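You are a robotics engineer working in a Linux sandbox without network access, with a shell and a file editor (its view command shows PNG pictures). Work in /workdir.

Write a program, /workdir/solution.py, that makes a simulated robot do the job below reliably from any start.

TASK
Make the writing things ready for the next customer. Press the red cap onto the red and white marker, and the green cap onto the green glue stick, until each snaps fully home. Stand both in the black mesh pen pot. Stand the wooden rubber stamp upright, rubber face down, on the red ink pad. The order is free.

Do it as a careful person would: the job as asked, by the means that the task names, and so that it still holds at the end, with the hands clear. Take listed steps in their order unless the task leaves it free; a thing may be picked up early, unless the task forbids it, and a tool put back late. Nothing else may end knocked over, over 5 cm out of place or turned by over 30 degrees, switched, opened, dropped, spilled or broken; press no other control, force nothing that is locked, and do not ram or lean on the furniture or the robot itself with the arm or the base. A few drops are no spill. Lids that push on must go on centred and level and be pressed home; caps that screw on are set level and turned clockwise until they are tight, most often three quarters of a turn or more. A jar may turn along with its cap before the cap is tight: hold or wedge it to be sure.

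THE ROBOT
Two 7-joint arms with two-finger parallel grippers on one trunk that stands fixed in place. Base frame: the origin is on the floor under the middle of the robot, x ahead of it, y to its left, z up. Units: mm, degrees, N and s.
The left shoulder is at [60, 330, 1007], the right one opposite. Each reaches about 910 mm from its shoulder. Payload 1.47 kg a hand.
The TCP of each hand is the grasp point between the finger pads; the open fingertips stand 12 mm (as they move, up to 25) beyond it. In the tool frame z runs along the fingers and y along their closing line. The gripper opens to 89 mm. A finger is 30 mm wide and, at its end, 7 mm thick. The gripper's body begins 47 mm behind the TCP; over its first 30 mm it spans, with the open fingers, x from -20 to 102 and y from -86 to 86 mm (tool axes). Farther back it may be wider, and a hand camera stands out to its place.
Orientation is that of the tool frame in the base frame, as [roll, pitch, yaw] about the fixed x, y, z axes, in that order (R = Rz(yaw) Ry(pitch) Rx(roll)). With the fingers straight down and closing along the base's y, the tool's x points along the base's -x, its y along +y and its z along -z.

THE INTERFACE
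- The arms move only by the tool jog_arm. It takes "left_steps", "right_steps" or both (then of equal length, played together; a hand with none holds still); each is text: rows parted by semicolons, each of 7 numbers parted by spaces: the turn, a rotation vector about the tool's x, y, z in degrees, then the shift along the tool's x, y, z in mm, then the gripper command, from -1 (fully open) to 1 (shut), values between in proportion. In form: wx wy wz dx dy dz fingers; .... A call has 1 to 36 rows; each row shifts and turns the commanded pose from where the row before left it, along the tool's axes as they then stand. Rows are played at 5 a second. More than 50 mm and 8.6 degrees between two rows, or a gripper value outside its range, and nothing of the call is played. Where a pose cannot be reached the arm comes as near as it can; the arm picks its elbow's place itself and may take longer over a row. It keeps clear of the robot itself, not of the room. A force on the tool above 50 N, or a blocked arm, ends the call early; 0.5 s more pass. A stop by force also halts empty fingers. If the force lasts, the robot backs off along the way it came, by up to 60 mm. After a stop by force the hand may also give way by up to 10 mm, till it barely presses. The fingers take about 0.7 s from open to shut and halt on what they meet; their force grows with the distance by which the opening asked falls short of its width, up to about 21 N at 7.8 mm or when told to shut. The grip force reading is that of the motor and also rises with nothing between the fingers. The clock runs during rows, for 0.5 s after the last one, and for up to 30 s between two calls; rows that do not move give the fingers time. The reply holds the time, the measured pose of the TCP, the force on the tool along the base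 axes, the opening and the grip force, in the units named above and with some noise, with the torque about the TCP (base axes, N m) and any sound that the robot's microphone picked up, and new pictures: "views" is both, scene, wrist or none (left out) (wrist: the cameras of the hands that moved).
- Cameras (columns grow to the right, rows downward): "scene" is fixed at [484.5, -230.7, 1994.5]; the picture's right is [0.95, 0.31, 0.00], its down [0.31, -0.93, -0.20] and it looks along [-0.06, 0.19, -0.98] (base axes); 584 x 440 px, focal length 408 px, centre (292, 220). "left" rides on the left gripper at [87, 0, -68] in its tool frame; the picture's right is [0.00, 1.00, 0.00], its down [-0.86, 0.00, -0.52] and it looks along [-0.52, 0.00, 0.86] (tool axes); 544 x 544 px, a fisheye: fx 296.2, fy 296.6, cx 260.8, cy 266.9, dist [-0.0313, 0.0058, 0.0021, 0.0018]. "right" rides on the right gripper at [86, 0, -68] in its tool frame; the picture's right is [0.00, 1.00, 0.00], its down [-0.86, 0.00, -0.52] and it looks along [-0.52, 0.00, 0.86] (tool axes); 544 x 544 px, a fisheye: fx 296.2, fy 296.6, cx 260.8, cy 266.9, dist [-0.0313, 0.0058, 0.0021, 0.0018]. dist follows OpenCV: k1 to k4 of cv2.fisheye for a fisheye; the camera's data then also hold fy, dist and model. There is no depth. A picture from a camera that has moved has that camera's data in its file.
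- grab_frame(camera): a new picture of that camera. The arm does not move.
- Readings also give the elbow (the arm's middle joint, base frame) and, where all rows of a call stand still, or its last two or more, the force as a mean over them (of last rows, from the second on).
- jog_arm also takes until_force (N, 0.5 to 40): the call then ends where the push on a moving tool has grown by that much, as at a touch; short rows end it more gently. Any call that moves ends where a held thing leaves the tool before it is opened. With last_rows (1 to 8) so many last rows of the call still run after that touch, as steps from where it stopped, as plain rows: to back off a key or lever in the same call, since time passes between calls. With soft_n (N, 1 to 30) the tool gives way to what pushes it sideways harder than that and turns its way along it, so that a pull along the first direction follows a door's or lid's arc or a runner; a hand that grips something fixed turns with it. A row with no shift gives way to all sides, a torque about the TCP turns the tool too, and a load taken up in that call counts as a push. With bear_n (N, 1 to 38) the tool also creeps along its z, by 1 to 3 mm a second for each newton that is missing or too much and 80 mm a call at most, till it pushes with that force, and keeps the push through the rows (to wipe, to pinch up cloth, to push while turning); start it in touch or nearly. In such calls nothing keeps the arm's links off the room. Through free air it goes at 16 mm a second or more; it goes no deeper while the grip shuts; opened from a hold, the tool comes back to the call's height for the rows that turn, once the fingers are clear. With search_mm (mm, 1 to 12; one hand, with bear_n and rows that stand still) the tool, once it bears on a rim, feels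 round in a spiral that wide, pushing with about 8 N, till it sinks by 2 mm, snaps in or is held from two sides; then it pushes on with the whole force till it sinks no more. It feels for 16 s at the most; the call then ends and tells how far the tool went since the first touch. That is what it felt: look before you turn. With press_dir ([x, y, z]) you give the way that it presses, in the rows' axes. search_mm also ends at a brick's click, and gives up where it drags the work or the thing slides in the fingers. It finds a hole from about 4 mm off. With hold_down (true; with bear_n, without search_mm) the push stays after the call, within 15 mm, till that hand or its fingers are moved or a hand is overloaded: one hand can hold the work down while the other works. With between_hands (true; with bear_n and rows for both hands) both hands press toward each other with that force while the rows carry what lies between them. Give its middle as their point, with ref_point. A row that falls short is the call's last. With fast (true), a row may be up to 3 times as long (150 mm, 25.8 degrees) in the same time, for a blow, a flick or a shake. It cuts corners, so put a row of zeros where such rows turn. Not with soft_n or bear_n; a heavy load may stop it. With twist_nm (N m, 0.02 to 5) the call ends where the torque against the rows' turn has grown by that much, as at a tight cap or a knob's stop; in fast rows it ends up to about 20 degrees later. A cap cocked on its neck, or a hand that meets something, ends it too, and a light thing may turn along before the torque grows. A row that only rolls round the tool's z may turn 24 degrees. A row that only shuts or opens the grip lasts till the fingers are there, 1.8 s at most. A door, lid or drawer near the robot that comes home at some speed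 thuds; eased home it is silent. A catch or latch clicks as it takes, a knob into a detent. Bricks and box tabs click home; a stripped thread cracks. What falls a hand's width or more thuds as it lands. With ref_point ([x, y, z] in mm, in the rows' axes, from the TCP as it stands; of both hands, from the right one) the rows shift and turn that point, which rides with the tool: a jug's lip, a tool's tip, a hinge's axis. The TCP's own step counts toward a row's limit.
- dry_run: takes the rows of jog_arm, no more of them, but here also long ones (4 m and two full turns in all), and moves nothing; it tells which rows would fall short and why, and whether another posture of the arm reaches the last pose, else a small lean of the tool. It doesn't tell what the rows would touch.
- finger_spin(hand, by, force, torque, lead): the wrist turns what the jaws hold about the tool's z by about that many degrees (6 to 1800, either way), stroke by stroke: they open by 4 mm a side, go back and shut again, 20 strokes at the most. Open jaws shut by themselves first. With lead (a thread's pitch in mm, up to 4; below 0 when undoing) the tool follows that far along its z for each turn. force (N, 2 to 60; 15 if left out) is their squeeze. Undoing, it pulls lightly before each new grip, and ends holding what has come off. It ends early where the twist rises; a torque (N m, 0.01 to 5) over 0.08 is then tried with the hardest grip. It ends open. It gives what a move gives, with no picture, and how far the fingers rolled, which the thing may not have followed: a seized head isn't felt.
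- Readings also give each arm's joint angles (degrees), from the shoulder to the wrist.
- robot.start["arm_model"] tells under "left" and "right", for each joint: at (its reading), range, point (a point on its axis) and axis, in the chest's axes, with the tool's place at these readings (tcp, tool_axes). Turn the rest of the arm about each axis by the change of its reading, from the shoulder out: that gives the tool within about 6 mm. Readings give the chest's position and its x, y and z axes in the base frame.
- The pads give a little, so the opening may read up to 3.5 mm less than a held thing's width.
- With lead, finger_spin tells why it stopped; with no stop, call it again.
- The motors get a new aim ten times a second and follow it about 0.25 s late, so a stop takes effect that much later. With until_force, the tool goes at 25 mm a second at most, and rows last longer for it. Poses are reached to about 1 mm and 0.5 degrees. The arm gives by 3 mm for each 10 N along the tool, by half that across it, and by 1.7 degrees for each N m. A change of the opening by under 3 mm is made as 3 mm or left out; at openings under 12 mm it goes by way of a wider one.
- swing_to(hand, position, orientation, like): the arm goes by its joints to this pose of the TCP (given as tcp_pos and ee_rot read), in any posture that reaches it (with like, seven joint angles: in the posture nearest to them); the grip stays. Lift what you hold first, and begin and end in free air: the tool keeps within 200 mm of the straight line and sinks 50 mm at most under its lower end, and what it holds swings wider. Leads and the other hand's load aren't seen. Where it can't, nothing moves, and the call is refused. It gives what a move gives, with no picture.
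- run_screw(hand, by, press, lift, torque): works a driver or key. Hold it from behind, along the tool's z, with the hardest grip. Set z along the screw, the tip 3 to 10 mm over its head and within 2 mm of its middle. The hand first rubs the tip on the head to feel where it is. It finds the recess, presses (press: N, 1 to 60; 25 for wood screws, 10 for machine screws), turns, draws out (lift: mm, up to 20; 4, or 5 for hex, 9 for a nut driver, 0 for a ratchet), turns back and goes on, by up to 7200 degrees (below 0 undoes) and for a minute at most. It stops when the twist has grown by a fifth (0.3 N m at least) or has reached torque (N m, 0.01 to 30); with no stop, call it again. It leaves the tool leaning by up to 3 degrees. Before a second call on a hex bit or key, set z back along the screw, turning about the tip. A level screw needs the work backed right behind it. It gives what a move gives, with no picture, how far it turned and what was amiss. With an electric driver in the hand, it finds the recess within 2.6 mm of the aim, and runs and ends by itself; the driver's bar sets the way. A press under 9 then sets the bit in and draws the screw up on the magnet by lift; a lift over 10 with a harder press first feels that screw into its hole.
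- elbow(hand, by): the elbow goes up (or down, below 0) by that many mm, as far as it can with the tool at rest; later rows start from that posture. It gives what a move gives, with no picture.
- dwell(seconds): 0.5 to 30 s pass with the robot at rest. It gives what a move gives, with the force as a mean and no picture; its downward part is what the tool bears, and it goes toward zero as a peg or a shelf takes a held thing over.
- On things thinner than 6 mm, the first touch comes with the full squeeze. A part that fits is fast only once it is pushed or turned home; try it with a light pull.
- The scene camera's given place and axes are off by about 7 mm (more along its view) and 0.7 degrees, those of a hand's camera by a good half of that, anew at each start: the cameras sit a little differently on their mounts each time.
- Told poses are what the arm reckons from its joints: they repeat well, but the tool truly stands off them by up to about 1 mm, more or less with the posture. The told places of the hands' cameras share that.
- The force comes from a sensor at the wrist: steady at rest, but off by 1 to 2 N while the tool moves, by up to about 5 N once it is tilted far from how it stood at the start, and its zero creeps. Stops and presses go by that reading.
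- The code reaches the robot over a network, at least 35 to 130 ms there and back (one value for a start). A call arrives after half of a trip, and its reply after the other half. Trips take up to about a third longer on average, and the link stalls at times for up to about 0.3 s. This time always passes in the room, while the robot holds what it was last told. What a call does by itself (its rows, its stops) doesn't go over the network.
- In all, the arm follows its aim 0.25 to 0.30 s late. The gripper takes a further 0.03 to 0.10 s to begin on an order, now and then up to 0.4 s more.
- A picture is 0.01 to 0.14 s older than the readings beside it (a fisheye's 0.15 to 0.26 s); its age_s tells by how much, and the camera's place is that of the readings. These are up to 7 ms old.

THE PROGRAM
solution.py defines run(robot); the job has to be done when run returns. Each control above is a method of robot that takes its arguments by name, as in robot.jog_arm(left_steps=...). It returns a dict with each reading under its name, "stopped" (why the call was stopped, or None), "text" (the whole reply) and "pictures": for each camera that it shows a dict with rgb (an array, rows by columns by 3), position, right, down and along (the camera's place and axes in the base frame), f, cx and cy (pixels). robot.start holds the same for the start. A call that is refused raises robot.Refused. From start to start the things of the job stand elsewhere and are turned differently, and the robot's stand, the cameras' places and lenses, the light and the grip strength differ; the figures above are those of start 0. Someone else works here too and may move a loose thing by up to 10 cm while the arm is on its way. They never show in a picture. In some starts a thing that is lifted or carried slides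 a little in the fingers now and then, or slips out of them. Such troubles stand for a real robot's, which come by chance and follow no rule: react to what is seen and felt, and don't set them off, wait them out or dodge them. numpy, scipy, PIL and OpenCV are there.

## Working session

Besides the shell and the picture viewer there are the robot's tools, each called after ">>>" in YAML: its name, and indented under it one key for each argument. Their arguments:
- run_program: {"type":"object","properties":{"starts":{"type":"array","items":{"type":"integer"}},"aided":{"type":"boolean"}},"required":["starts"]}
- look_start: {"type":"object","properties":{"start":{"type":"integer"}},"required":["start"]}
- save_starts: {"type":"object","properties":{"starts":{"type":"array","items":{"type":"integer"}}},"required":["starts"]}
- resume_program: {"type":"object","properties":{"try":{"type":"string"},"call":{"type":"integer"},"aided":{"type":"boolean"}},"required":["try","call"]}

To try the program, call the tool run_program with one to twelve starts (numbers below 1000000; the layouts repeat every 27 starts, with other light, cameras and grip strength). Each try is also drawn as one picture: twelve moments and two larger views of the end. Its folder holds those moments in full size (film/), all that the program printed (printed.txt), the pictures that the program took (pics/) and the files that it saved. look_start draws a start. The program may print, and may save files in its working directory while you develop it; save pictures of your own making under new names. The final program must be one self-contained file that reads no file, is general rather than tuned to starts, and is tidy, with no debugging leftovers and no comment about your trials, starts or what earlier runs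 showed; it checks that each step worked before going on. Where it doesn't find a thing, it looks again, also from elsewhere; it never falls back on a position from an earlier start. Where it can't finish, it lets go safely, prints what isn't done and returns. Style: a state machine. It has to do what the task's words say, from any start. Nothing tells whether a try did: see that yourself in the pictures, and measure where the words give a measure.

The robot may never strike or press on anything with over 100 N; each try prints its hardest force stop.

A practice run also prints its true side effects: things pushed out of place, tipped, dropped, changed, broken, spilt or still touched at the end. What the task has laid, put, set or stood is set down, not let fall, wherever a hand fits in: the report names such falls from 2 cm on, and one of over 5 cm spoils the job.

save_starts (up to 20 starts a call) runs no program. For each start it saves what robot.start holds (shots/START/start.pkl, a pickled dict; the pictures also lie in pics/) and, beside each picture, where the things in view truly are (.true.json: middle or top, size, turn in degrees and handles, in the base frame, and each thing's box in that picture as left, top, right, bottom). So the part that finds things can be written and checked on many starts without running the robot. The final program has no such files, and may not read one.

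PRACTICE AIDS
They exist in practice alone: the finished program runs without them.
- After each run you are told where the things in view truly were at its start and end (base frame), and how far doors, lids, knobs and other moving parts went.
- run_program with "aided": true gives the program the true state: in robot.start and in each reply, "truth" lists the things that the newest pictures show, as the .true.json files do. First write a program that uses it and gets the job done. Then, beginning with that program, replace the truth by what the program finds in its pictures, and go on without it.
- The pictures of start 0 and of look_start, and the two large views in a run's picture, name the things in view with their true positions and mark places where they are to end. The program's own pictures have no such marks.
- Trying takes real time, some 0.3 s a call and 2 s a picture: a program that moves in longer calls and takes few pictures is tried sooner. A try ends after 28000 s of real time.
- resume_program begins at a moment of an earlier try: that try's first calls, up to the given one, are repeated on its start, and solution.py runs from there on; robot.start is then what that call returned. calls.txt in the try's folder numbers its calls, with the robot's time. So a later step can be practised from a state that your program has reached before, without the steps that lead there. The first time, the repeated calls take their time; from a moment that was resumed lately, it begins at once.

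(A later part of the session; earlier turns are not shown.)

View /workdir/v/scene0.png

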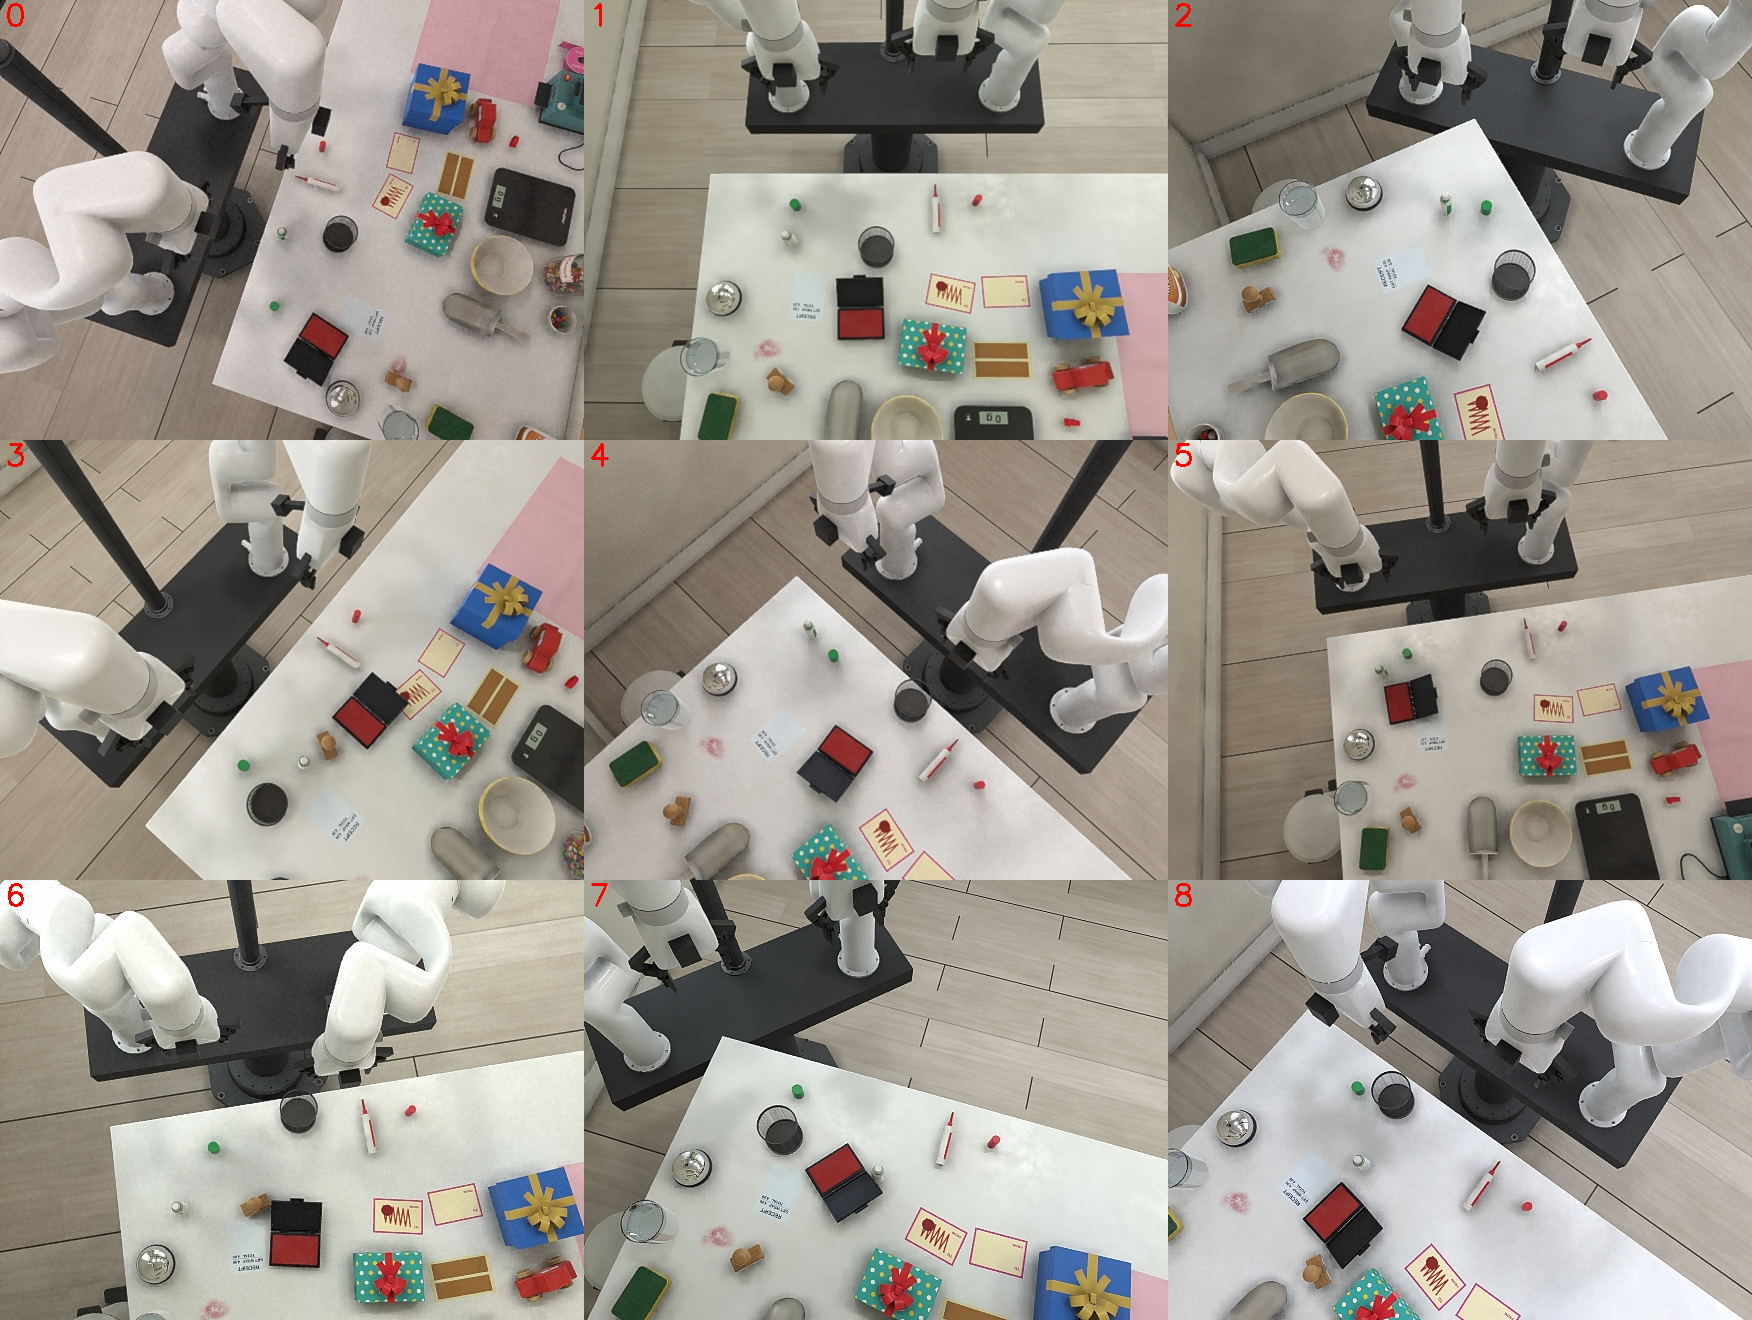

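```bash
cd /workdir; cat > base.py <<'E'
import numpy as np, pickle
from scipy.spatial.transform import Rotation as Rot

def pose_of(r, h):
    return np.array(r[h+'_tcp_pos'], float), Rot.from_euler('xyz', r[h+'_ee_rot'], degrees=True).as_matrix()

def down(yaw=0.0, tilt=0.0):
    """yaw 0: camera on robot's side. tilt>0: fingers point forward."""
    R0 = np.array([[-1,0,0],[0,1,0],[0,0,-1.]])
    return Rot.from_euler('z', yaw, degrees=True).as_matrix() @ Rot.from_euler('y', -tilt, degrees=True).as_matrix() @ R0

def rows_between(p0,R0,p1,R1,g,mm=40,deg=8,n=None):
    rv = Rot.from_matrix(R0.T@R1).as_rotvec(degrees=True)
    if n is None:
        n = int(max(1,np.ceil(np.linalg.norm(p1-p0)/mm),np.ceil(np.linalg.norm(rv)/deg)))
    rows=[]; R=R0
    for i in range(n):
        d=R.T@((p1-p0)/n)
        rows.append([*(rv/n),*d,g])
        R=R@Rot.from_rotvec(rv/n,degrees=True).as_matrix()
    return rows
def txt(rows): return '; '.join(' '.join(f'{v:.3f}' for v in r) for r in rows)

class Bot:
    def __init__(s, robot):
        s.r=robot; s.last=robot.start; s.g={'left':-1,'right':-1}
        s.truth={t['name']:t for t in robot.start.get('truth',[])} if isinstance(robot.start.get('truth'),list) else robot.start.get('truth')
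    def pose(s,h): return pose_of(s.last,h)
    def go(s,h,p=None,R=None,g=None,mm=40,deg=8,hold=0,**kw):
        p0,R0=s.pose(h)
        p=p0 if p is None else np.array(p,float); R=R0 if R is None else R
        if g is not None: s.g[h]=g
        rows=rows_between(p0,R0,p,R,s.g[h],mm,deg)+[[0]*6+[s.g[h]]]*hold
        while rows:
            part,rows=rows[:36],rows[36:]
            k=dict(kw)
            if rows: k.pop('views',None)
            s.last=s.r.jog_arm(**{h+'_steps':txt(part)},**k)
            if s.last['stopped']: break
        p1,R1=s.pose(h)
        print(f"{s.last['time_s']:.1f} {h} at {p1} err {np.round(p1-p,1)} {np.degrees(Rot.from_matrix(R.T@R1).magnitude()):.1f} F {s.last[h+'_contact_force']} w {s.last[h+'_grip_width']} {s.last[h+'_finger_force']} stop {s.last['stopped']} snd {s.last.get('sound')}")
        return s.last
E
cat > exp1.py <<'E'
def run(robot):
    b=Bot(robot)
    print(robot.start['truth'])
    T=b.truth
    print([m for m in dir(robot) if not m.startswith('_')])
    c=np.array(T['marker']['centre'])
    r=b.go('left',c+[0,0,130],down(0),views='wrist',hold=2)
    print(r['text']); print(r.keys())
    b.go('left',c+[10,0,50],down(0),views='wrist',hold=2)
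    c=np.array(T['marker cap']['centre'])
    b.go('left',c+[0,0,100],down(0))
    b.go('left',c+[20,0,50],down(0),views='wrist',hold=2)
    b.go('left',c+[-50,0,50],down(0,30),views='wrist',hold=2)
    b.go('left',c+[0,0,250],down(0))
    c=np.array(T['glue stick']['centre'])
    b.go('right',c+[0,0,150],down(0))
    b.go('right',c+[0,0,70],down(0),views='wrist',hold=2)
    b.go('right',c+[-60,0,50],down(0,35),views='wrist',hold=2)
    b.go('right',c+[0,0,150],down(0))
    c=np.array(T['glue stick cap']['centre'])
    b.go('right',c+[0,0,150],down(0))
    b.go('right',c+[0,0,45],down(0),views='wrist',hold=2)
    b.go('right',c+[0,0,150],down(0))
    c=np.array(T['ink pad']['centre'])
    b.go('right',c+[0,0,100],down(0),views='wrist',hold=2)
    c=np.array(T['rubber stamp']['centre'])
    b.go('right',c+[-40,0,100],down(0,20))
    b.go('right',c+[-30,0,60],down(0,20),views='wrist',hold=2)
    b.go('right',c+[-40,0,150],down(0,20))
    c=np.array(T['pen pot']['centre'])
    r=b.go('right',c+[0,0,130],down(0),views='both',hold=2)
    print(r['text']); print(r['truth'])
    r=robot.dry_run(right_steps='0 0 0 -500 0 0 -1')
    print(r)
E
cat base.py exp1.py > solution.py
```

```text
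(no output)
```

>>> run_program:
  starts: [0]
  aided: true

```text
start 0: the program ran to its end; ended at 33 s after 19 calls; force stops 0; side effects: none; picture: runs/003_start0/film.png
truly, at the start (base frame, mm): marker middle [437.0, 100.0, 919.0], turned -90.0 degrees; pen pot middle [534.0, -28.0, 959.0], turned 27.0 degrees; glue stick middle [392.0, -68.0, 954.0], turned -23.0 degrees; rubber stamp middle [779.0, -328.0, 949.0], turned 176.0 degrees; ink pad middle [572.0, -282.0, 917.0], turned 165.0 degrees; marker cap middle [420.0, 200.0, 932.0], turned -90.0 degrees; glue stick cap middle [430.0, -250.0, 925.0], turned -90.0 degrees
truly, at the end (base frame, mm): marker middle [437.0, 100.0, 919.0], turned -90.0 degrees; pen pot middle [534.0, -28.0, 959.0], turned 27.0 degrees; glue stick middle [392.0, -68.0, 954.0], turned -23.0 degrees; rubber stamp middle [779.0, -328.0, 949.0], turned 176.0 degrees; ink pad middle [572.0, -282.0, 917.0], turned 165.0 degrees; marker cap middle [420.0, 200.0, 932.0], turned -90.0 degrees; scribbled gift card middle [645.0, 130.0, 910.0], turned -102.0 degrees; receipt card middle [655.0, -210.0, 910.0], turned -94.0 degrees; glue stick cap middle [430.0, -250.0, 925.0], turned -90.0 degrees; wrapped gift middle [765.0, 80.0, 940.0], turned -98.0 degrees; top right unit drawer middle [577.0, -170.0, 780.0], slid to 0.0 (shut 0.0, open 475.0); gift card middle [640.0, 260.0, 910.0], turned -88.0 degrees; ink pad lid middle [553.0, -352.0, 936.0], turned to 150.0 degrees (shut 0.0, open 150.0); box lid middle [675.0, 410.0, 1005.0], turned -86.0 degrees; packing tape strip middle [775.0, 240.0, 911.0], turned -90.0 degrees; gift box middle [675.0, 410.0, 958.0], turned -86.0 degrees
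truly, parts that move: top right unit drawer slides from 0 (shut) to 475 (open) mm: 0 at the start, 0 to 0 on the way, 0 at the end; toy car front wheels turns from 0 (shut) to 360 (open) degrees: -0 at the start, -0 to -0 on the way, -0 at the end; ink pad lid turns from 0 (shut) to 150 (open) degrees: 150 at the start, 150 to 150 on the way, 150 at the end; bell plunger slides from 0 (shut) to 4 (open) mm: -0 at the start, -0 to -0 on the way, -0 at the end; second right unit drawer slides from 0 (shut) to 475 (open) mm: 0 at the start, 0 to 0 on the way, 0 at the end
posture reaches the last pose from here)', 'truth': [{'name': 'marker', 'centre': [437.0, 100.0, 919.0], 'size': [18.0, 18.0, 127.0], 'yaw': -90.0, 'tilt': 90, 'foot_top_z': [909.0, 929.0]}, {'name': 'pen pot', 'centre': [534.0, -28.0, 959.0], 'size': [80.0, 80.0, 98.0], 'yaw': 27.0, 'tilt': 0, 'foot_top_z': [910.0, 1008.0]}, {'name': 'glue stick', 'centre': [392.0, -68.0, 954.0], 'size': [25.0, 25.0, 89.0], 'yaw': -23.0, 'tilt': 0, 'foot_top_z': [910.0, 999.0]}, {'name': 'rubber stamp', 'centre': [779.0, -328.0, 949.0], 'size': [62.0, 32.0, 78.0], 'yaw': 176.0, 'tilt': 0, 'foot_top_z': [910.0, 988.0], 'handles': [[779.0, -328.0, 971.0]]}, {'name': 'ink pad', 'centre': [572.0, -282.0, 917.0], 'size': [110.0, 72.0, 14.0], 'yaw': 165.0, 'tilt': 0, 'foot_top_z': [910.0, 924.0]}, {'name': 'marker cap', 'centre': [420.0, 200.0, 932.0], 'size': [18.0, 18.0, 45.0], 'yaw': -90.0, 'tilt': 0, 'foot_top_z': [910.0, 955.0]}, {'name': 'scribbled gift card', 'centre': [645.0, 130.0, 910.0], 'size': [110.0, 75.0, 0.0], 'yaw': -102.0, 'tilt': 0, 'foot_top_z': [910.0, 910.0]}, {'name': 'receipt card', 'centre': [655.0, -210.0, 910.0], 'size': [80.0, 110.0, 0.0], 'yaw': -94.0, 'tilt': 0, 'foot_top_z': [910.0, 910.0]}, {'name':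 'glue stick cap', 'centre': [430.0, -250.0, 925.0], 'size': [25.0, 25.0, 31.0], 'yaw': -90.0, 'tilt': 0, 'foot_top_z': [910.0, 941.0]}, {'name': 'wrapped gift', 'centre': [765.0, 80.0, 940.0], 'size': [140.0, 100.0, 61.0], 'yaw': -98.0, 'tilt': 0, 'foot_top_z': [910.0, 971.0]}, {'name': 'top right unit drawer', 'centre': [577.0, -170.0, 780.0], 'handles': [[332.0, -170.0, 798.0]], 'moves': 'slides', 'axis': [-1.0, 0.0, 0.0], 'now': 0.0, 'shut_open': [0.0, 475.0]}, {'name': 'gift card', 'centre': [640.0, 260.0, 910.0], 'size': [110.0, 75.0, 0.0], 'yaw': -88.0, 'tilt': 0, 'foot_top_z': [910.0, 910.0]}, {'name': 'ink pad lid', 'centre': [553.0, -352.0, 936.0], 'handles': [[544.0, -385.0, 955.0]], 'moves': 'turns', 'axis': [0.97, -0.26, 0.0], 'pivot': [562.0, -318.0, 921.0], 'now': 150.0, 'shut_open': [0.0, 150.0]}, {'name': 'box lid', 'centre': [675.0, 410.0, 1005.0], 'size': [139.0, 139.0, 49.0], 'yaw': -86.0, 'tilt': 0, 'foot_top_z': [981.0, 1030.0]}, {'name': 'packing tape strip', 'centre': [775.0, 240.0, 911.0], 'size': [120.0, 34.0, 0.0], 'yaw': -90.0, 'tilt': 0, 'foot_top_z': [911.0, 912.0]}, {'name': 'gift box', 'centre': [675.0, 410.0, 958.0], 'size': [131.0, 131.0, 97.0], 'yaw': -86.0, 'tilt': 0, 'foot_top_z': [910.0, 1007.0]}], 'pictures': {}}
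```

```bash
cd /workdir; ls -R runs/003_start0 | head -80; cut -c1-400 runs/003_start0/printed.txt; cat runs/003_start0/calls.txt | cut -c1-200 | head -5
```

```text
runs/003_start0:
calls.txt
film
film.png
pics
printed.txt
solution.py

runs/003_start0/film:
00_0s.png
01_6s.png
02_6s.png
03_11s.png
04_16s.png
05_16s.png
06_21s.png
07_21s.png
08_27s.png
09_33s.png
10_33s.png
11_33s.png

runs/003_start0/pics:
000_left.json
000_left.png
000_right.json
000_right.png
000_scene.json
000_scene.png
001_left.json
001_left.png
002_left.json
002_left.png
005_left.json
005_left.png
006_left.json
006_left.png
010_right.json
010_right.png
011_right.json
011_right.png
015_right.json
015_right.png
018_right.json
018_right.png
021_right.json
021_right.png
023_right.json
023_right.png
023_scene.json
023_scene.png
[{'name': 'marker', 'centre': [437.0, 100.0, 919.0], 'size': [18.0, 18.0, 127.0], 'yaw': -90.0, 'tilt': 90, 'foot_top_z': [909.0, 929.0]}, {'name': 'pen pot', 'centre': [534.0, -28.0, 959.0], 'size': [80.0, 80.0, 98.0], 'yaw': 27.0, 'tilt': 0, 'foot_top_z': [910.0, 1008.0]}, {'name': 'glue stick', 'centre': [392.0, -68.0, 954.0], 'size': [25.0, 25.0, 89.0], 'yaw': -23.0, 'tilt': 0, 'foot_top_z': [
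['Refused', 'start']
2.4 left at [ 436.6  100.7 1049.1] err [-0.4  0.7  0.1] 0.1 F [0.1, 0.1, 0.5] w 88.7 0.0 stop None snd None
time_s: 2.4
left_tcp_pos: [436.6, 100.7, 1049.1]
left_ee_rot: [-179.9, 0.0, -179.9]
left_contact_force: [0.1, 0.1, 0.5]
left_mean force: [0.18, -0.21, -0.44]
left_ft_torque: [-0.02, 0.0, 0.02]
left_grip_width: 88.7
left_finger_force: 0.0
left_joint angles: [27.9, -7.6, 3.2, 111.7, 0.5, 75.8, -148.9]
left_elbow: [71.0, 321.1, 1303.8]
right_tcp_pos: [276.2, -161.6, 1301.7]
right_ee_rot: [-180.0, 0.0, -179.8]
right_contact_force: [-0.1, 0.0, -0.1]
right_mean force: [-0.06, -0.05, -0.02]
right_ft_torque: [-0.01, -0.02, 0.0]
right_grip_width: 88.7
right_finger_force: 0.1
right_joint angles: [51.8, -20.2, -8.2, 77.6, -3.3, 122.4, -137.9]
right_elbow: [33.2, -376.0, 1299.9]
left joints allow a turn about the tool's z of: [20.0, -320.0]
chest position: [0.0, -0.0, 1007.0]
chest axes: [[1.0, 0.0, 0.0], [0.0, 1.0, 0.0], [0.0, 0.0, 1.0]]
dict_keys(['stopped', 'text', 'time_s', 'left_tcp_pos', 'left_ee_rot', 'left_contact_force', 'left_mean force', 'left_ft_torque', 'left_grip_width', 'left_finger_force', 'left_joint angles', 'left_elbow', 'right_tcp_pos', 'right_ee_rot', 'right_contact_force', 'right_mean force', 'right_ft_torque', 'right_grip_width', 'right_finger_force', 'right_joint angles', 'right_elbow', "left joints allow a 
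4.1 left at [447.3  99.8 969.2] err [ 0.3 -0.2  0.2] 0.1 F [0.0, 0.0, 0.3] w 88.7 0.1 stop None snd None
5.6 left at [ 419.6  200.2 1031.8] err [-0.4  0.2 -0.2] 0.2 F [0.0, -0.2, -0.1] w 88.7 0.0 stop None snd None
7.1 left at [440.9 199.5 982.1] err [ 0.9 -0.5  0.1] 0.2 F [-0.1, 0.0, 0.1] w 88.7 0.0 stop None snd None
8.9 left at [369.9 200.3 981.6] err [-0.1  0.3 -0.4] 0.1 F [0.0, 0.0, -0.1] w 88.7 0.0 stop None snd None
10.8 left at [ 418.5  199.1 1182.4] err [-1.5 -0.9  0.4] 0.6 F [-0.1, 0.0, 0.3] w 88.7 0.1 stop None snd None
12.9 right at [ 391.5  -68.4 1103.8] err [-0.5 -0.4 -0.2] 0.2 F [0.0, 0.1, 0.4] w 88.7 0.0 stop None snd None
14.3 right at [ 392.5  -68.  1023.7] err [ 0.5  0.  -0.3] 0.2 F [0.0, 0.0, -0.1] w 88.7 0.0 stop None snd None
16.4 right at [ 332.   -67.6 1003.8] err [ 0.   0.4 -0.2] 0.3 F [0.0, -0.1, -0.1] w 88.7 0.1 stop None snd None
18.1 right at [ 391.6  -67.4 1104.3] err [-0.4  0.6  0.3] 0.4 F [-0.1, 0.2, -0.2] w 88.7 0.0 stop None snd None
19.8 right at [ 430.4 -250.2 1074. ] err [ 0.4 -0.2 -1. ] 0.3 F [0.2, 0.3, -0.1] w 88.7 0.0 stop None snd None
21.4 right at [ 430.2 -250.5  970. ] err [ 0.2 -0.5  0. ] 0.4 F [0.0, 0.0, -0.2] w 88.7 0.0 stop None snd None
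22.7 right at [ 429.5 -249.  1074.8] err [-0.5  1.  -0.2] 0.5 F [-0.1, 0.0, -0.1] w 88.7 0.0 stop None snd None
24.8 right at [ 572.4 -282.2 1017. ] err [ 0.4 -0.2  0. ] 0.3 F [-0.2, 0.1, -0.1] w 88.7 0.1 stop None snd None
26.6 right at [ 739.1 -328.8 1048.8] err [ 0.1 -0.8 -0.2] 0.1 F [-0.1, 0.1, -0.4] w 88.7 0.1 stop None snd None
28.1 right at [ 749.3 -328.  1009.5] err [0.3 0.  0.5] 0.1 F [0.0, -0.1, 0.0] w 88.7 0.0 stop None snd None
29.6 right at [ 738.5 -328.1 1099.9] err [-0.5 -0.1  0.9] 0.1 F [0.2, -0.1, 0.3] w 88.7 0.2 stop None snd None
32.6 right at [ 532.8  -28.1 1087.3] err [-1.2 -0.1 -1.7] 0.2 F [0.2, 0.2, 0.0] w 88.7 0.1 stop None snd None
time_s: 32.6
left_tcp_pos: [418.8, 198.7, 1182.6]
left_ee_rot: [179.6, 0.4, 179.7]
left_contact_force: [-0.3, 0.1, 0.0]
left_mean force: [-0.22, 0.07, -0.08]
left_ft_torque: [-0.02, -0.03, 0.02]
left_grip_width: 88.7
left_finger_force: 0.0
left_joint angles: [25.6, -14.6, -4.1, 96.4, -1.6, 98.0, -158.9]
left_elbow: [41.0, 343.0, 1303.7]
right_tcp_pos: [532.8, -28.1, 1087.3]
right_ee_rot: [179.9, 0.2, -179.9]
right_contact_force: [0.2, 0.2, 0.0]
right_mean force: [-0.11, 0.41, -0.03]
right_ft_torque: [-0.02, 0.02, 0.01]
right_grip_width: 88.7
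right_finger_force: 0.1
right_joint angles: [12.7, 19.1, 26.0, 74.6, -8.3, 87.9, -142.5]
right_elbow: [191.9, -277.0, 1268.1]
right joints allow a turn about the tool's z of: [320.0, -30.0]
chest position: [0.0, -0.0, 1007.0]
chest axes: [[1.0, 0.0, 0.0], [0.0, 1.0, 0.0], [0.0, 0.0, 1.0]]
[{'name': 'marker', 'centre': [437.0, 100.0, 919.0], 'size': [18.0, 18.0, 127.0], 'yaw': -90.0, 'tilt': 90, 'foot_top_z': [909.0, 929.0]}, {'name': 'pen pot', 'centre': [534.0, -28.0, 959.0], 'size': [80.0, 80.0, 98.0], 'yaw': 27.0, 'tilt': 0, 'foot_top_z': [910.0, 1008.0]}, {'name': 'glue stick', 'centre': [392.0, -68.0, 954.0], 'size': [25.0, 25.0, 89.0], 'yaw': -23.0, 'tilt': 0, 'foot_top_z': [
{'stopped': None, 'text': 'right hand would fall short: row 1 (row 1: the arm is stretched; short by 413.0 mm and 0.0 degrees; no clear posture reaches the last pose from here)', 'right hand would fall short': 'row 1 (row 1: the arm is stretched; short by 413.0 mm and 0.0 degrees; no clear posture reaches the last pose from here)', 'truth': [{'name': 'marker', 'centre': [437.0, 100.0, 919.0], 'siz
1 2.4 s jog_arm
2 4.1 s jog_arm
3 5.6 s jog_arm
4 7.1 s jog_arm
5 8.9 s jog_arm
```

```bash
cd /workdir; cat > mont.py <<'E'
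import cv2,sys,numpy as np
def mont(files,out,cols=3,scale=1.0,crop=None):
    ims=[]
    for f in files:
        im=cv2.imread(f) if isinstance(f,str) else f
        if crop: im=im[crop[1]:crop[3],crop[0]:crop[2]]
        if scale!=1: im=cv2.resize(im,None,fx=scale,fy=scale,interpolation=cv2.INTER_CUBIC if scale>1 else cv2.INTER_AREA)
        im=np.ascontiguousarray(im)
        if isinstance(f,str): cv2.putText(im,f.split('/')[-1][:-4],(3,14),0,0.5,(255,0,255),1)
        ims.append(im)
    H=max(i.shape[0] for i in ims);W=max(i.shape[1] for i in ims)
    ims=[cv2.copyMakeBorder(i,0,H-i.shape[0],0,W-i.shape[1],0) for i in ims]
    while len(ims)%cols: ims.append(np.zeros_like(ims[0]))
    cv2.imwrite(out,np.vstack([np.hstack(ims[r:r+cols]) for r in range(0,len(ims),cols)]))
if __name__=='__main__':
    import argparse
    a=argparse.ArgumentParser();a.add_argument('f',nargs='+');a.add_argument('-o',default='v/m.png');a.add_argument('-c',type=int,default=3);a.add_argument('-s',type=float,default=1);a.add_argument('-k',default=None)
    a=a.parse_args()
    mont(a.f,a.o,a.c,a.s,[int(x) for x in a.k.split(',')] if a.k else None)
E
P=runs/003_start0/pics; python3 mont.py $P/002_left.png $P/005_left.png $P/006_left.png $P/010_right.png $P/011_right.png $P/015_right.png $P/018_right.png $P/021_right.png $P/023_right.png
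```

```text
(no output)
```

View /workdir/v/m.png

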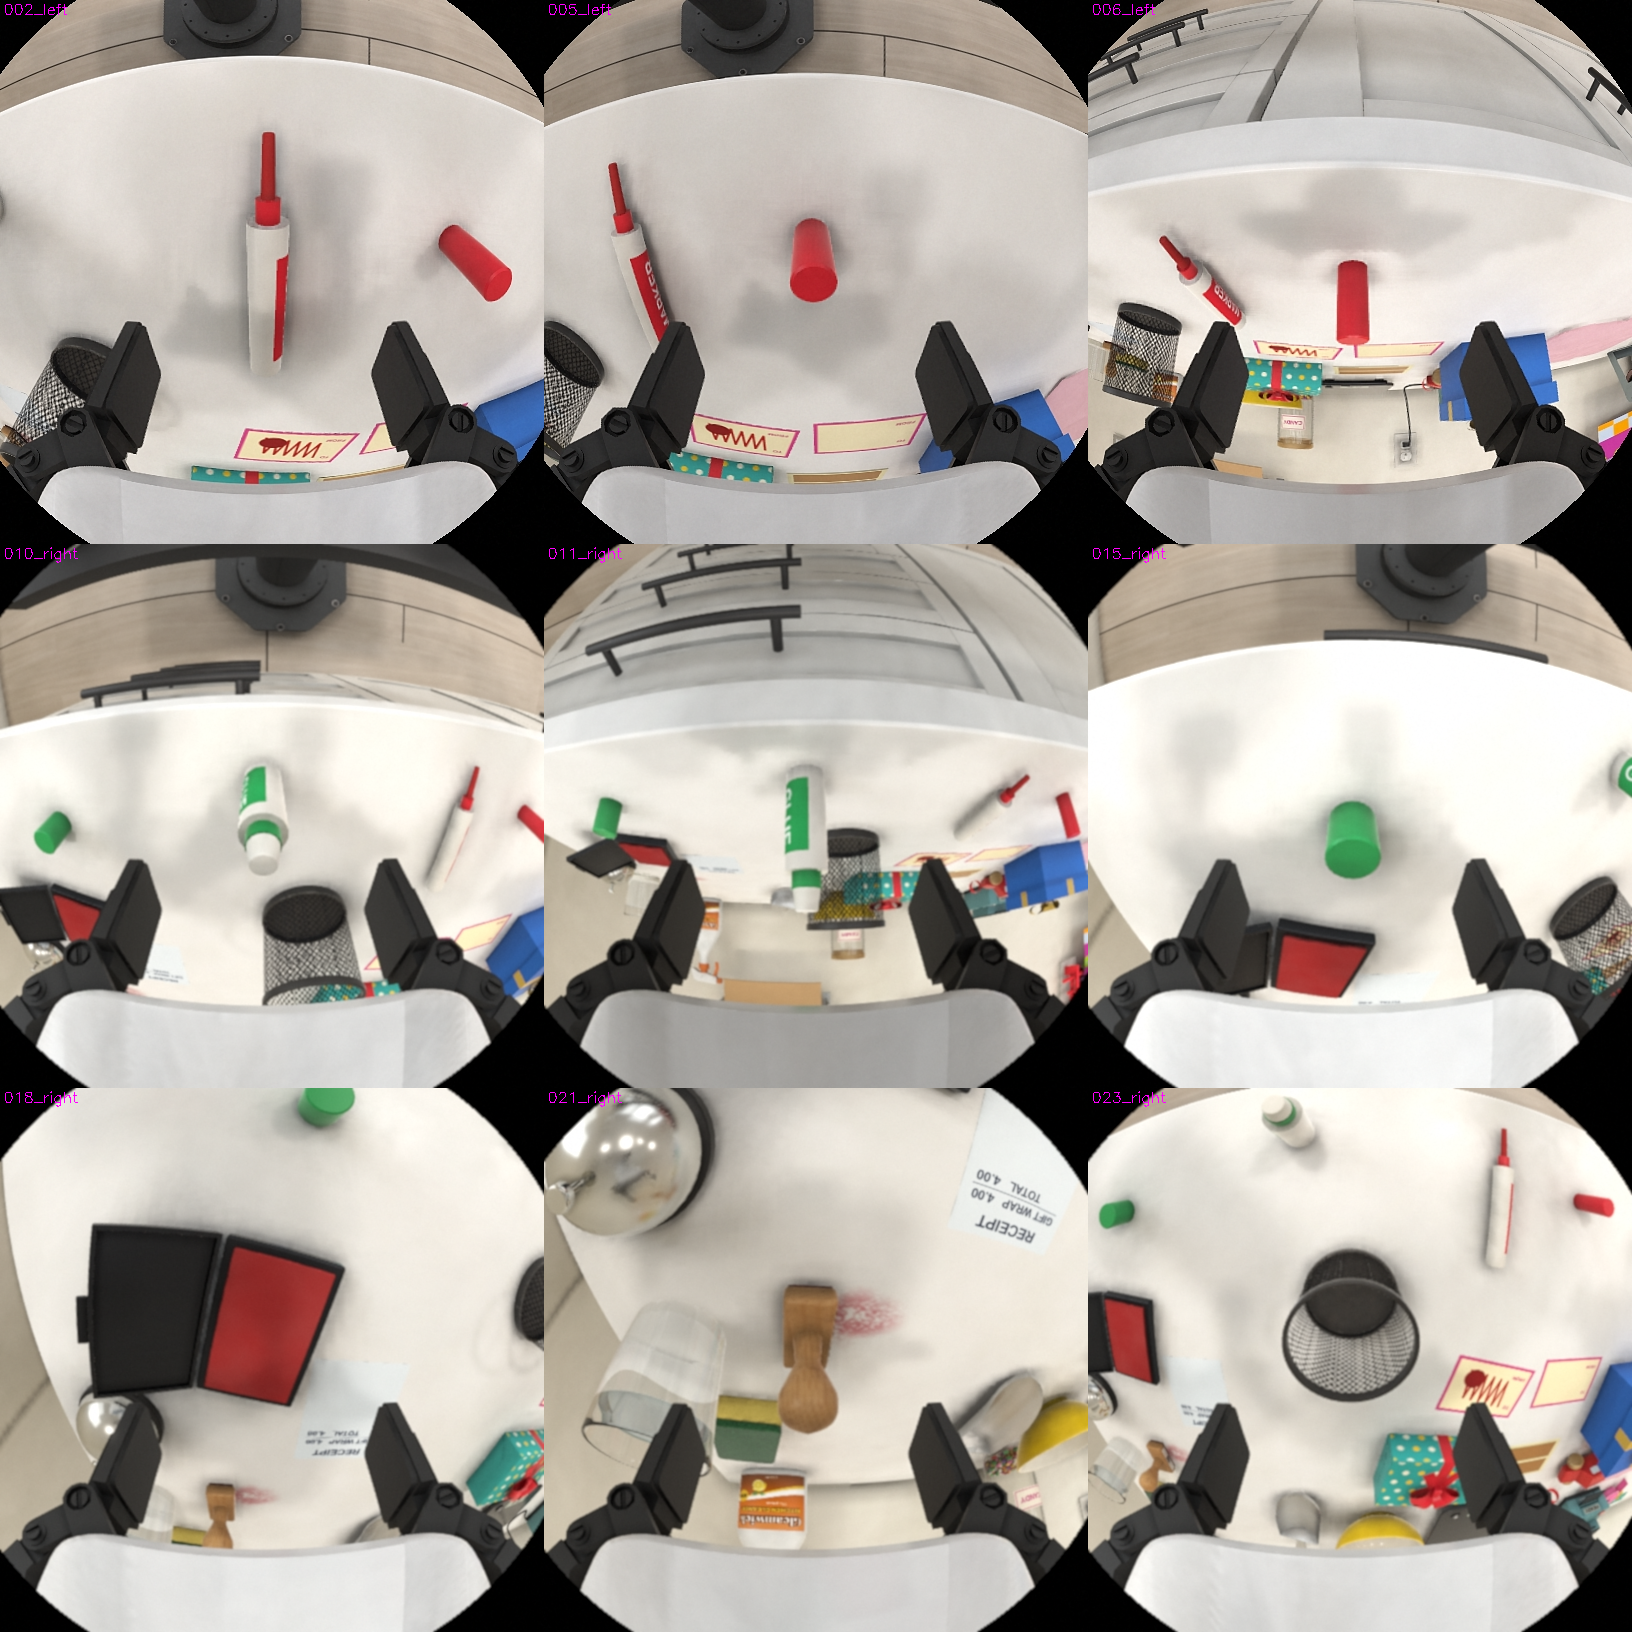

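```bash
cd /workdir; cat > dcam.py <<'E'
import json,cv2,numpy as np
def load(f):
    d=json.load(open(f+'.json'))
    d={k:(np.array(v) if isinstance(v,list) else v) for k,v in d.items()}
    d['rgb']=cv2.imread(f+'.png')[:,:,::-1].copy()
    return d
def proj(c,P):
    Q=(np.asarray(P,float)-c['position'])@np.array([c['right'],c['down'],c['along']]).T
    if 'dist' not in c: return Q[...,:2]/Q[...,2:]*c['f']+[c['cx'],c['cy']]
    r=np.hypot(Q[...,0],Q[...,1]);t=np.arctan2(r,Q[...,2]);k=c['dist']
    td=t*(1+k[0]*t**2+k[1]*t**4+k[2]*t**6+k[3]*t**8)
    return Q[...,:2]*(td/np.maximum(r,1e-9))[...,None]*[c['f'],c['fy']]+[c['cx'],c['cy']]
def ortho(c,o,u,v,ru,rv,s=5,grid=10):
    a=np.arange(ru[0],ru[1],1/s);b=np.arange(rv[0],rv[1],1/s)
    A,B=np.meshgrid(a,b)
    P=np.array(o,float)+A[...,None]*np.array(u,float)+B[...,None]*np.array(v,float)
    q=proj(c,P).astype(np.float32)
    im=cv2.remap(c['rgb'][:,:,::-1].copy(),q[...,0],q[...,1],cv2.INTER_CUBIC)
    if grid:
        for x in range(int(np.ceil(ru[0]/grid))*grid,ru[1],grid):
            for y in range(int(np.ceil(rv[0]/grid))*grid,rv[1],grid):
                cv2.circle(im,(int((x-ru[0])*s),int((y-rv[0])*s)),1,(255,0,0),-1)
        for y in range(int(np.ceil(rv[0]/grid))*grid,rv[1],grid): cv2.putText(im,str(y),(0,int((y-rv[0])*s)+4),0,0.4,(255,0,0),1)
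    return im
E
python3 -c "
from dcam import *; from mont import mont
P='runs/003_start0/pics/'
a=ortho(load(P+'002_left'),[437,100,919],[0,1,0],[-1,0,0],(-25,25),(-60,95))
b=ortho(load(P+'006_left'),[420,200,910],[0,1,0],[0,0,1],(-25,25),(-20,135))
c=ortho(load(P+'011_right'),[392,-68,910],[0,1,0],[0,0,1],(-25,25),(-20,135))
d=ortho(load(P+'021_right'),[779,-328,910],[0,1,0],[0,0,1],(-25,25),(-20,135))
e=ortho(load(P+'018_right'),[572,-282,924],[0,1,0],[1,0,0],(-60,60),(-75,80))
cv2.imwrite('v/m.png',np.hstack([a,b,c,d,e]))
"
```

```text
(no output)
```

View /workdir/v/m.png

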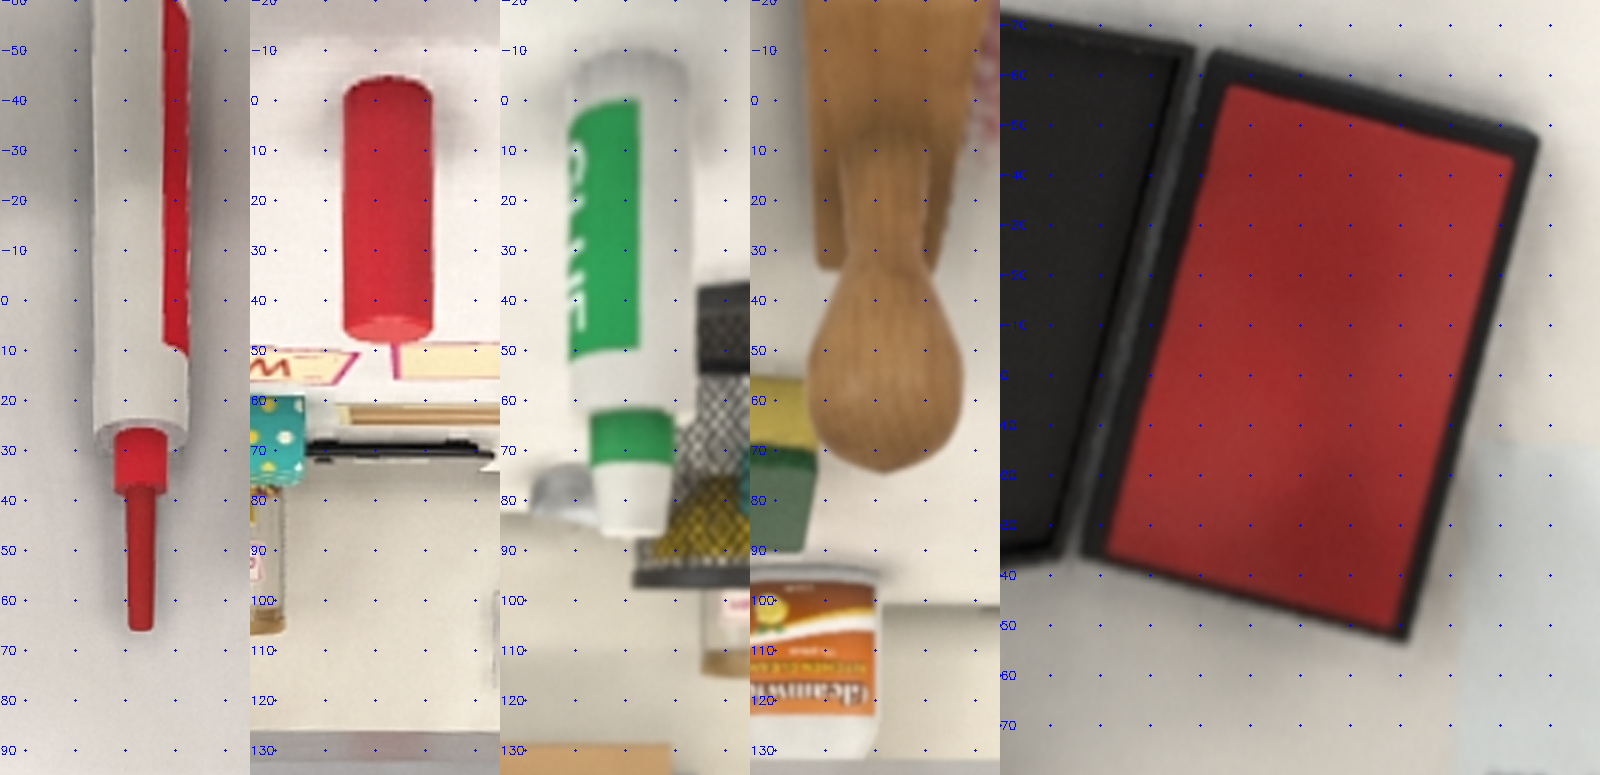

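```bash
cd /workdir; cat > base.py <<'E'
import numpy as np, pickle
from scipy.spatial.transform import Rotation as Rot

def pose_of(r, h):
    return np.array(r[h+'_tcp_pos'], float), Rot.from_euler('xyz', r[h+'_ee_rot'], degrees=True).as_matrix()

def rz(a): return Rot.from_euler('z', a, degrees=True).as_matrix()
def ry(a): return Rot.from_euler('y', a, degrees=True).as_matrix()
def down(yaw=0.0, tilt=0.0, spin=0.0):
    """yaw 0: camera on robot's side. tilt>0: fingers point forward."""
    R0 = np.array([[-1,0,0],[0,1,0],[0,0,-1.]])
    return rz(yaw) @ ry(-tilt) @ rz(spin) @ R0

def rows_between(p0,R0,p1,R1,g,mm=40,deg=8,n=None):
    rv = Rot.from_matrix(R0.T@R1).as_rotvec(degrees=True)
    if n is None:
        n = int(max(1,np.ceil(np.linalg.norm(p1-p0)/mm),np.ceil(np.linalg.norm(rv)/deg)))
    rows=[]; R=R0
    for i in range(n):
        d=R.T@((p1-p0)/n)
        rows.append([*(rv/n),*d,g])
        R=R@Rot.from_rotvec(rv/n,degrees=True).as_matrix()
    return rows
def txt(rows): return '; '.join(' '.join(f'{v:.3f}' for v in r) for r in rows)
def G(w): return float(np.clip(1-2*w/89,-1,1))
class Bot:
    def __init__(s, robot):
        s.r=robot; s.last=robot.start; s.g={'left':-1,'right':-1}
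        s.truth={}; s.upd()
        s.cmd={h:pose_of(s.last,h) for h in ('left','right')}
    def upd(s):
        s.truth.update({t['name']:t for t in s.last.get('truth',[])})
    def show(s,*names):
        for n in names:
            t=s.truth[n]; print('    ',n,t['centre'],t['yaw'],t['tilt'],t['foot_top_z'])
    def pose(s,h): return pose_of(s.last,h)
    def go(s,h,p=None,R=None,g=None,mm=40,deg=8,hold=0,d=None,**kw):
        p0,R0=s.cmd[h]
        p=p0 if p is None else np.array(p,float); R=R0 if R is None else R
        if d is not None: p=p+d
        if g is not None: s.g[h]=g
        rows=rows_between(p0,R0,p,R,s.g[h],mm,deg)+[[0]*6+[s.g[h]]]*hold
        while rows:
            part,rows=rows[:36],rows[36:]
            k=dict(kw)
            if rows: k.pop('views',None)
            s.last=s.r.jog_arm(**{h+'_steps':txt(part)},**k)
            if s.last['stopped']: break
        p1,R1=s.pose(h); s.upd()
        s.cmd[h]=(p1,R1) if s.last['stopped'] else (p,R)
        extra={k:v for k,v in s.last.items() if not k.startswith(('left','right','chest','truth','text','pictures','time_s','stopped'))}
        print(f"{s.last['time_s']:.1f} {h} at {p1} err {np.round(p1-p,1)} {np.degrees(Rot.from_matrix(R.T@R1).magnitude()):.1f} F {s.last.get(h+'_mean force',s.last[h+'_contact_force'])} w {s.last[h+'_grip_width']} {s.last[h+'_finger_force']} stop {s.last['stopped']} {extra}")
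        return s.last
E
cat > exp2.py <<'E'
def run(robot):
    b=Bot(robot)
    T=b.truth
    c=np.array(T['glue stick cap']['centre'])
    b.go('right',c+[0,0,100],down(0),g=G(50))
    b.go('right',[c[0],c[1],910+31-5],mm=25,hold=1)
    b.go('right',g=1,hold=2,views='wrist')
    b.go('right',d=[0,0,110],mm=25)
    c=np.array(T['glue stick']['centre'])
    b.go('right',[c[0],c[1],999+26+8],hold=2,views='wrist')
    b.show('glue stick','glue stick cap')
    b.go('right',d=[0,0,-18],mm=5,hold=2)
    for i in range(40):
        r=b.go('right',d=[0,0,-1],hold=2)
        if r['right_mean force'][2]>35 or r['stopped']: break
    print(r['text'])
    b.go('right',hold=1,views='wrist')
    b.show('glue stick','glue stick cap')
    b.go('right',d=[0,0,40],mm=10,hold=2,views='wrist')
    b.show('glue stick','glue stick cap')
E
cat base.py exp2.py > solution.py
```

```text
(no output)
```

>>> run_program:
  starts: [0]
  aided: true

```text
start 0: the program ran to its end; ended at 65 s after 48 calls; force stops 0; side effects: glue stick/cap is still touched; picture: runs/004_start0/film.png
truly, at the start (base frame, mm): marker middle [437.0, 100.0, 919.0], turned -90.0 degrees; pen pot middle [534.0, -28.0, 959.0], turned 27.0 degrees; glue stick middle [392.0, -68.0, 954.0], turned -23.0 degrees; rubber stamp middle [779.0, -328.0, 949.0], turned 176.0 degrees; ink pad middle [572.0, -282.0, 917.0], turned 165.0 degrees; marker cap middle [420.0, 200.0, 932.0], turned -90.0 degrees; glue stick cap middle [430.0, -250.0, 925.0], turned -90.0 degrees
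truly, at the end (base frame, mm): marker middle [437.0, 100.0, 919.0], turned -90.0 degrees; pen pot middle [534.0, -28.0, 959.0], turned 27.0 degrees; glue stick middle [391.0, -68.0, 954.0], turned -23.0 degrees; rubber stamp middle [779.0, -328.0, 949.0], turned 176.0 degrees; ink pad middle [572.0, -282.0, 917.0], turned 165.0 degrees; glue stick cap middle [392.0, -68.0, 1010.0], turned -90.0 degrees; marker cap middle [420.0, 200.0, 932.0], turned -90.0 degrees; top right unit drawer middle [577.0, -170.0, 780.0], slid to 0.0 (shut 0.0, open 475.0); receipt card middle [655.0, -210.0, 910.0], turned -94.0 degrees; ink pad lid middle [553.0, -352.0, 936.0], turned to 150.0 degrees (shut 0.0, open 150.0); scribbled gift card middle [645.0, 130.0, 910.0], turned -102.0 degrees; wrapped gift middle [765.0, 80.0, 940.0], turned -98.0 degrees; gift card middle [640.0, 260.0, 910.0], turned -88.0 degrees; second right unit drawer middle [577.0, -170.0, 636.0], slid to 0.0 (shut 0.0, open 475.0); bell plunger middle [660.0, -410.0, 966.0], slid to -0.0 (shut 0.0, open 4.0); desk bell middle [660.0, -410.0, 933.0], turned -90.0 degrees
truly, parts that move: ink pad lid turns from 0 (shut) to 150 (open) degrees: 150 at the start, 150 to 150 on the way, 150 at the end; bell plunger slides from 0 (shut) to 4 (open) mm: -0 at the start, -0 to -0 on the way, -0 at the end; top right unit drawer slides from 0 (shut) to 475 (open) mm: 0 at the start, 0 to 0 on the way, 0 at the end; second right unit drawer slides from 0 (shut) to 475 (open) mm: 0 at the start, 0 to 0 on the way, 0 at the end
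66.6 1000.2] err [ 1.7  1.4 15.2] 0.8 F [-3.62, -3.18, 24.12] w 24.5 20.9 stop None {}
50.6 right at [ 394.1  -66.3 1000. ] err [ 2.1  1.7 16. ] 0.8 F [-3.78, -3.34, 25.22] w 24.5 21.2 stop None {}
51.9 right at [394.  -66.5 999.3] err [ 2.   1.5 16.3] 0.9 F [-3.19, -3.41, 24.79] w 24.5 20.8 stop None {}
53.2 right at [394.4 -66.7 999.1] err [ 2.4  1.3 17.1] 0.9 F [-4.07, -4.02, 27.08] w 24.5 20.6 stop None {}
54.4 right at [394.4 -66.5 999.1] err [ 2.4  1.5 18.1] 0.9 F [-4.14, -4.09, 28.24] w 24.5 20.9 stop None {}
55.7 right at [394.6 -66.1 999. ] err [ 2.6  1.9 19. ] 0.9 F [-4.41, -4.37, 29.75] w 24.5 20.6 stop None {}
57.0 right at [394.7 -66.  998.9] err [ 2.7  2.  19.9] 0.9 F [-4.38, -4.3, 30.03] w 24.5 20.9 stop None {}
58.2 right at [395.  -65.7 999. ] err [ 3.   2.3 21. ] 0.9 F [-4.84, -4.79, 31.68] w 24.5 21.1 stop None {}
59.5 right at [394.8 -65.7 998.9] err [ 2.8  2.3 21.9] 1.1 F [-4.45, -4.95, 32.99] w 24.5 21.3 stop None {}
60.8 right at [394.8 -65.6 998.9] err [ 2.8  2.4 22.9] 1.2 F [-4.45, -5.09, 34.54] w 24.5 20.8 stop None {}
62.0 right at [394.9 -65.7 998.8] err [ 2.9  2.3 23.8] 1.2 F [-4.91, -5.5, 36.17] w 24.5 21.1 stop None {}
time_s: 62.0
left_tcp_pos: [387.9, 50.6, 1297.1]
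left_ee_rot: [180.0, 0.0, -179.9]
left_contact_force: [-0.2, 0.0, 0.1]
left_mean force: [-0.27, -0.01, 0.03]
left_ft_torque: [-0.01, -0.04, 0.02]
left_grip_width: 88.7
left_finger_force: 0.0
left_joint angles: [35.7, 15.4, 7.8, 37.8, -2.5, 126.9, -138.3]
left_elbow: [159.8, 250.0, 1276.0]
right_tcp_pos: [394.9, -65.7, 998.8]
right_ee_rot: [179.4, 1.0, -179.9]
right_contact_force: [-4.8, -5.4, 36.1]
right_mean force: [-4.91, -5.5, 36.17]
right_ft_torque: [-0.33, 0.15, -0.02]
right_grip_width: 24.5
right_finger_force: 21.1
right_joint angles: [53.1, -10.4, -13.8, 122.8, -2.8, 66.2, -139.5]
right_elbow: [68.0, -340.3, 1304.1]
right joints allow a turn about the tool's z of: [320.0, -40.0]
chest position: [-0.4, -0.2, 1007.0]
chest axes: [[1.0, 0.0, 0.0006], [0.0, 1.0, 0.0001], [-0.0006, -0.0001, 1.0]]
63.3 right at [395.  -65.5 998.8] err [ 3.   2.5 23.8] 1.2 F [-4.56, -5.22, 35.99] w 24.5 21.2 stop None {}
     glue stick [395.0, -65.0, 954.0] -23.0 0 [910.0, 999.0]
     glue stick cap [395.0, -66.0, 993.0] -90.0 1 [977.0, 1008.0]
65.1 right at [ 391.8  -67.7 1015.5] err [-0.2  0.3  0.5] 0.2 F [0.02, -0.03, -0.16] w 24.5 20.8 stop None {}
     glue stick [391.0, -68.0, 954.0] -23.0 0 [910.0, 999.0]
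     glue stick cap [392.0, -68.0, 1010.0] -90.0 1 [994.0, 1025.0]
```

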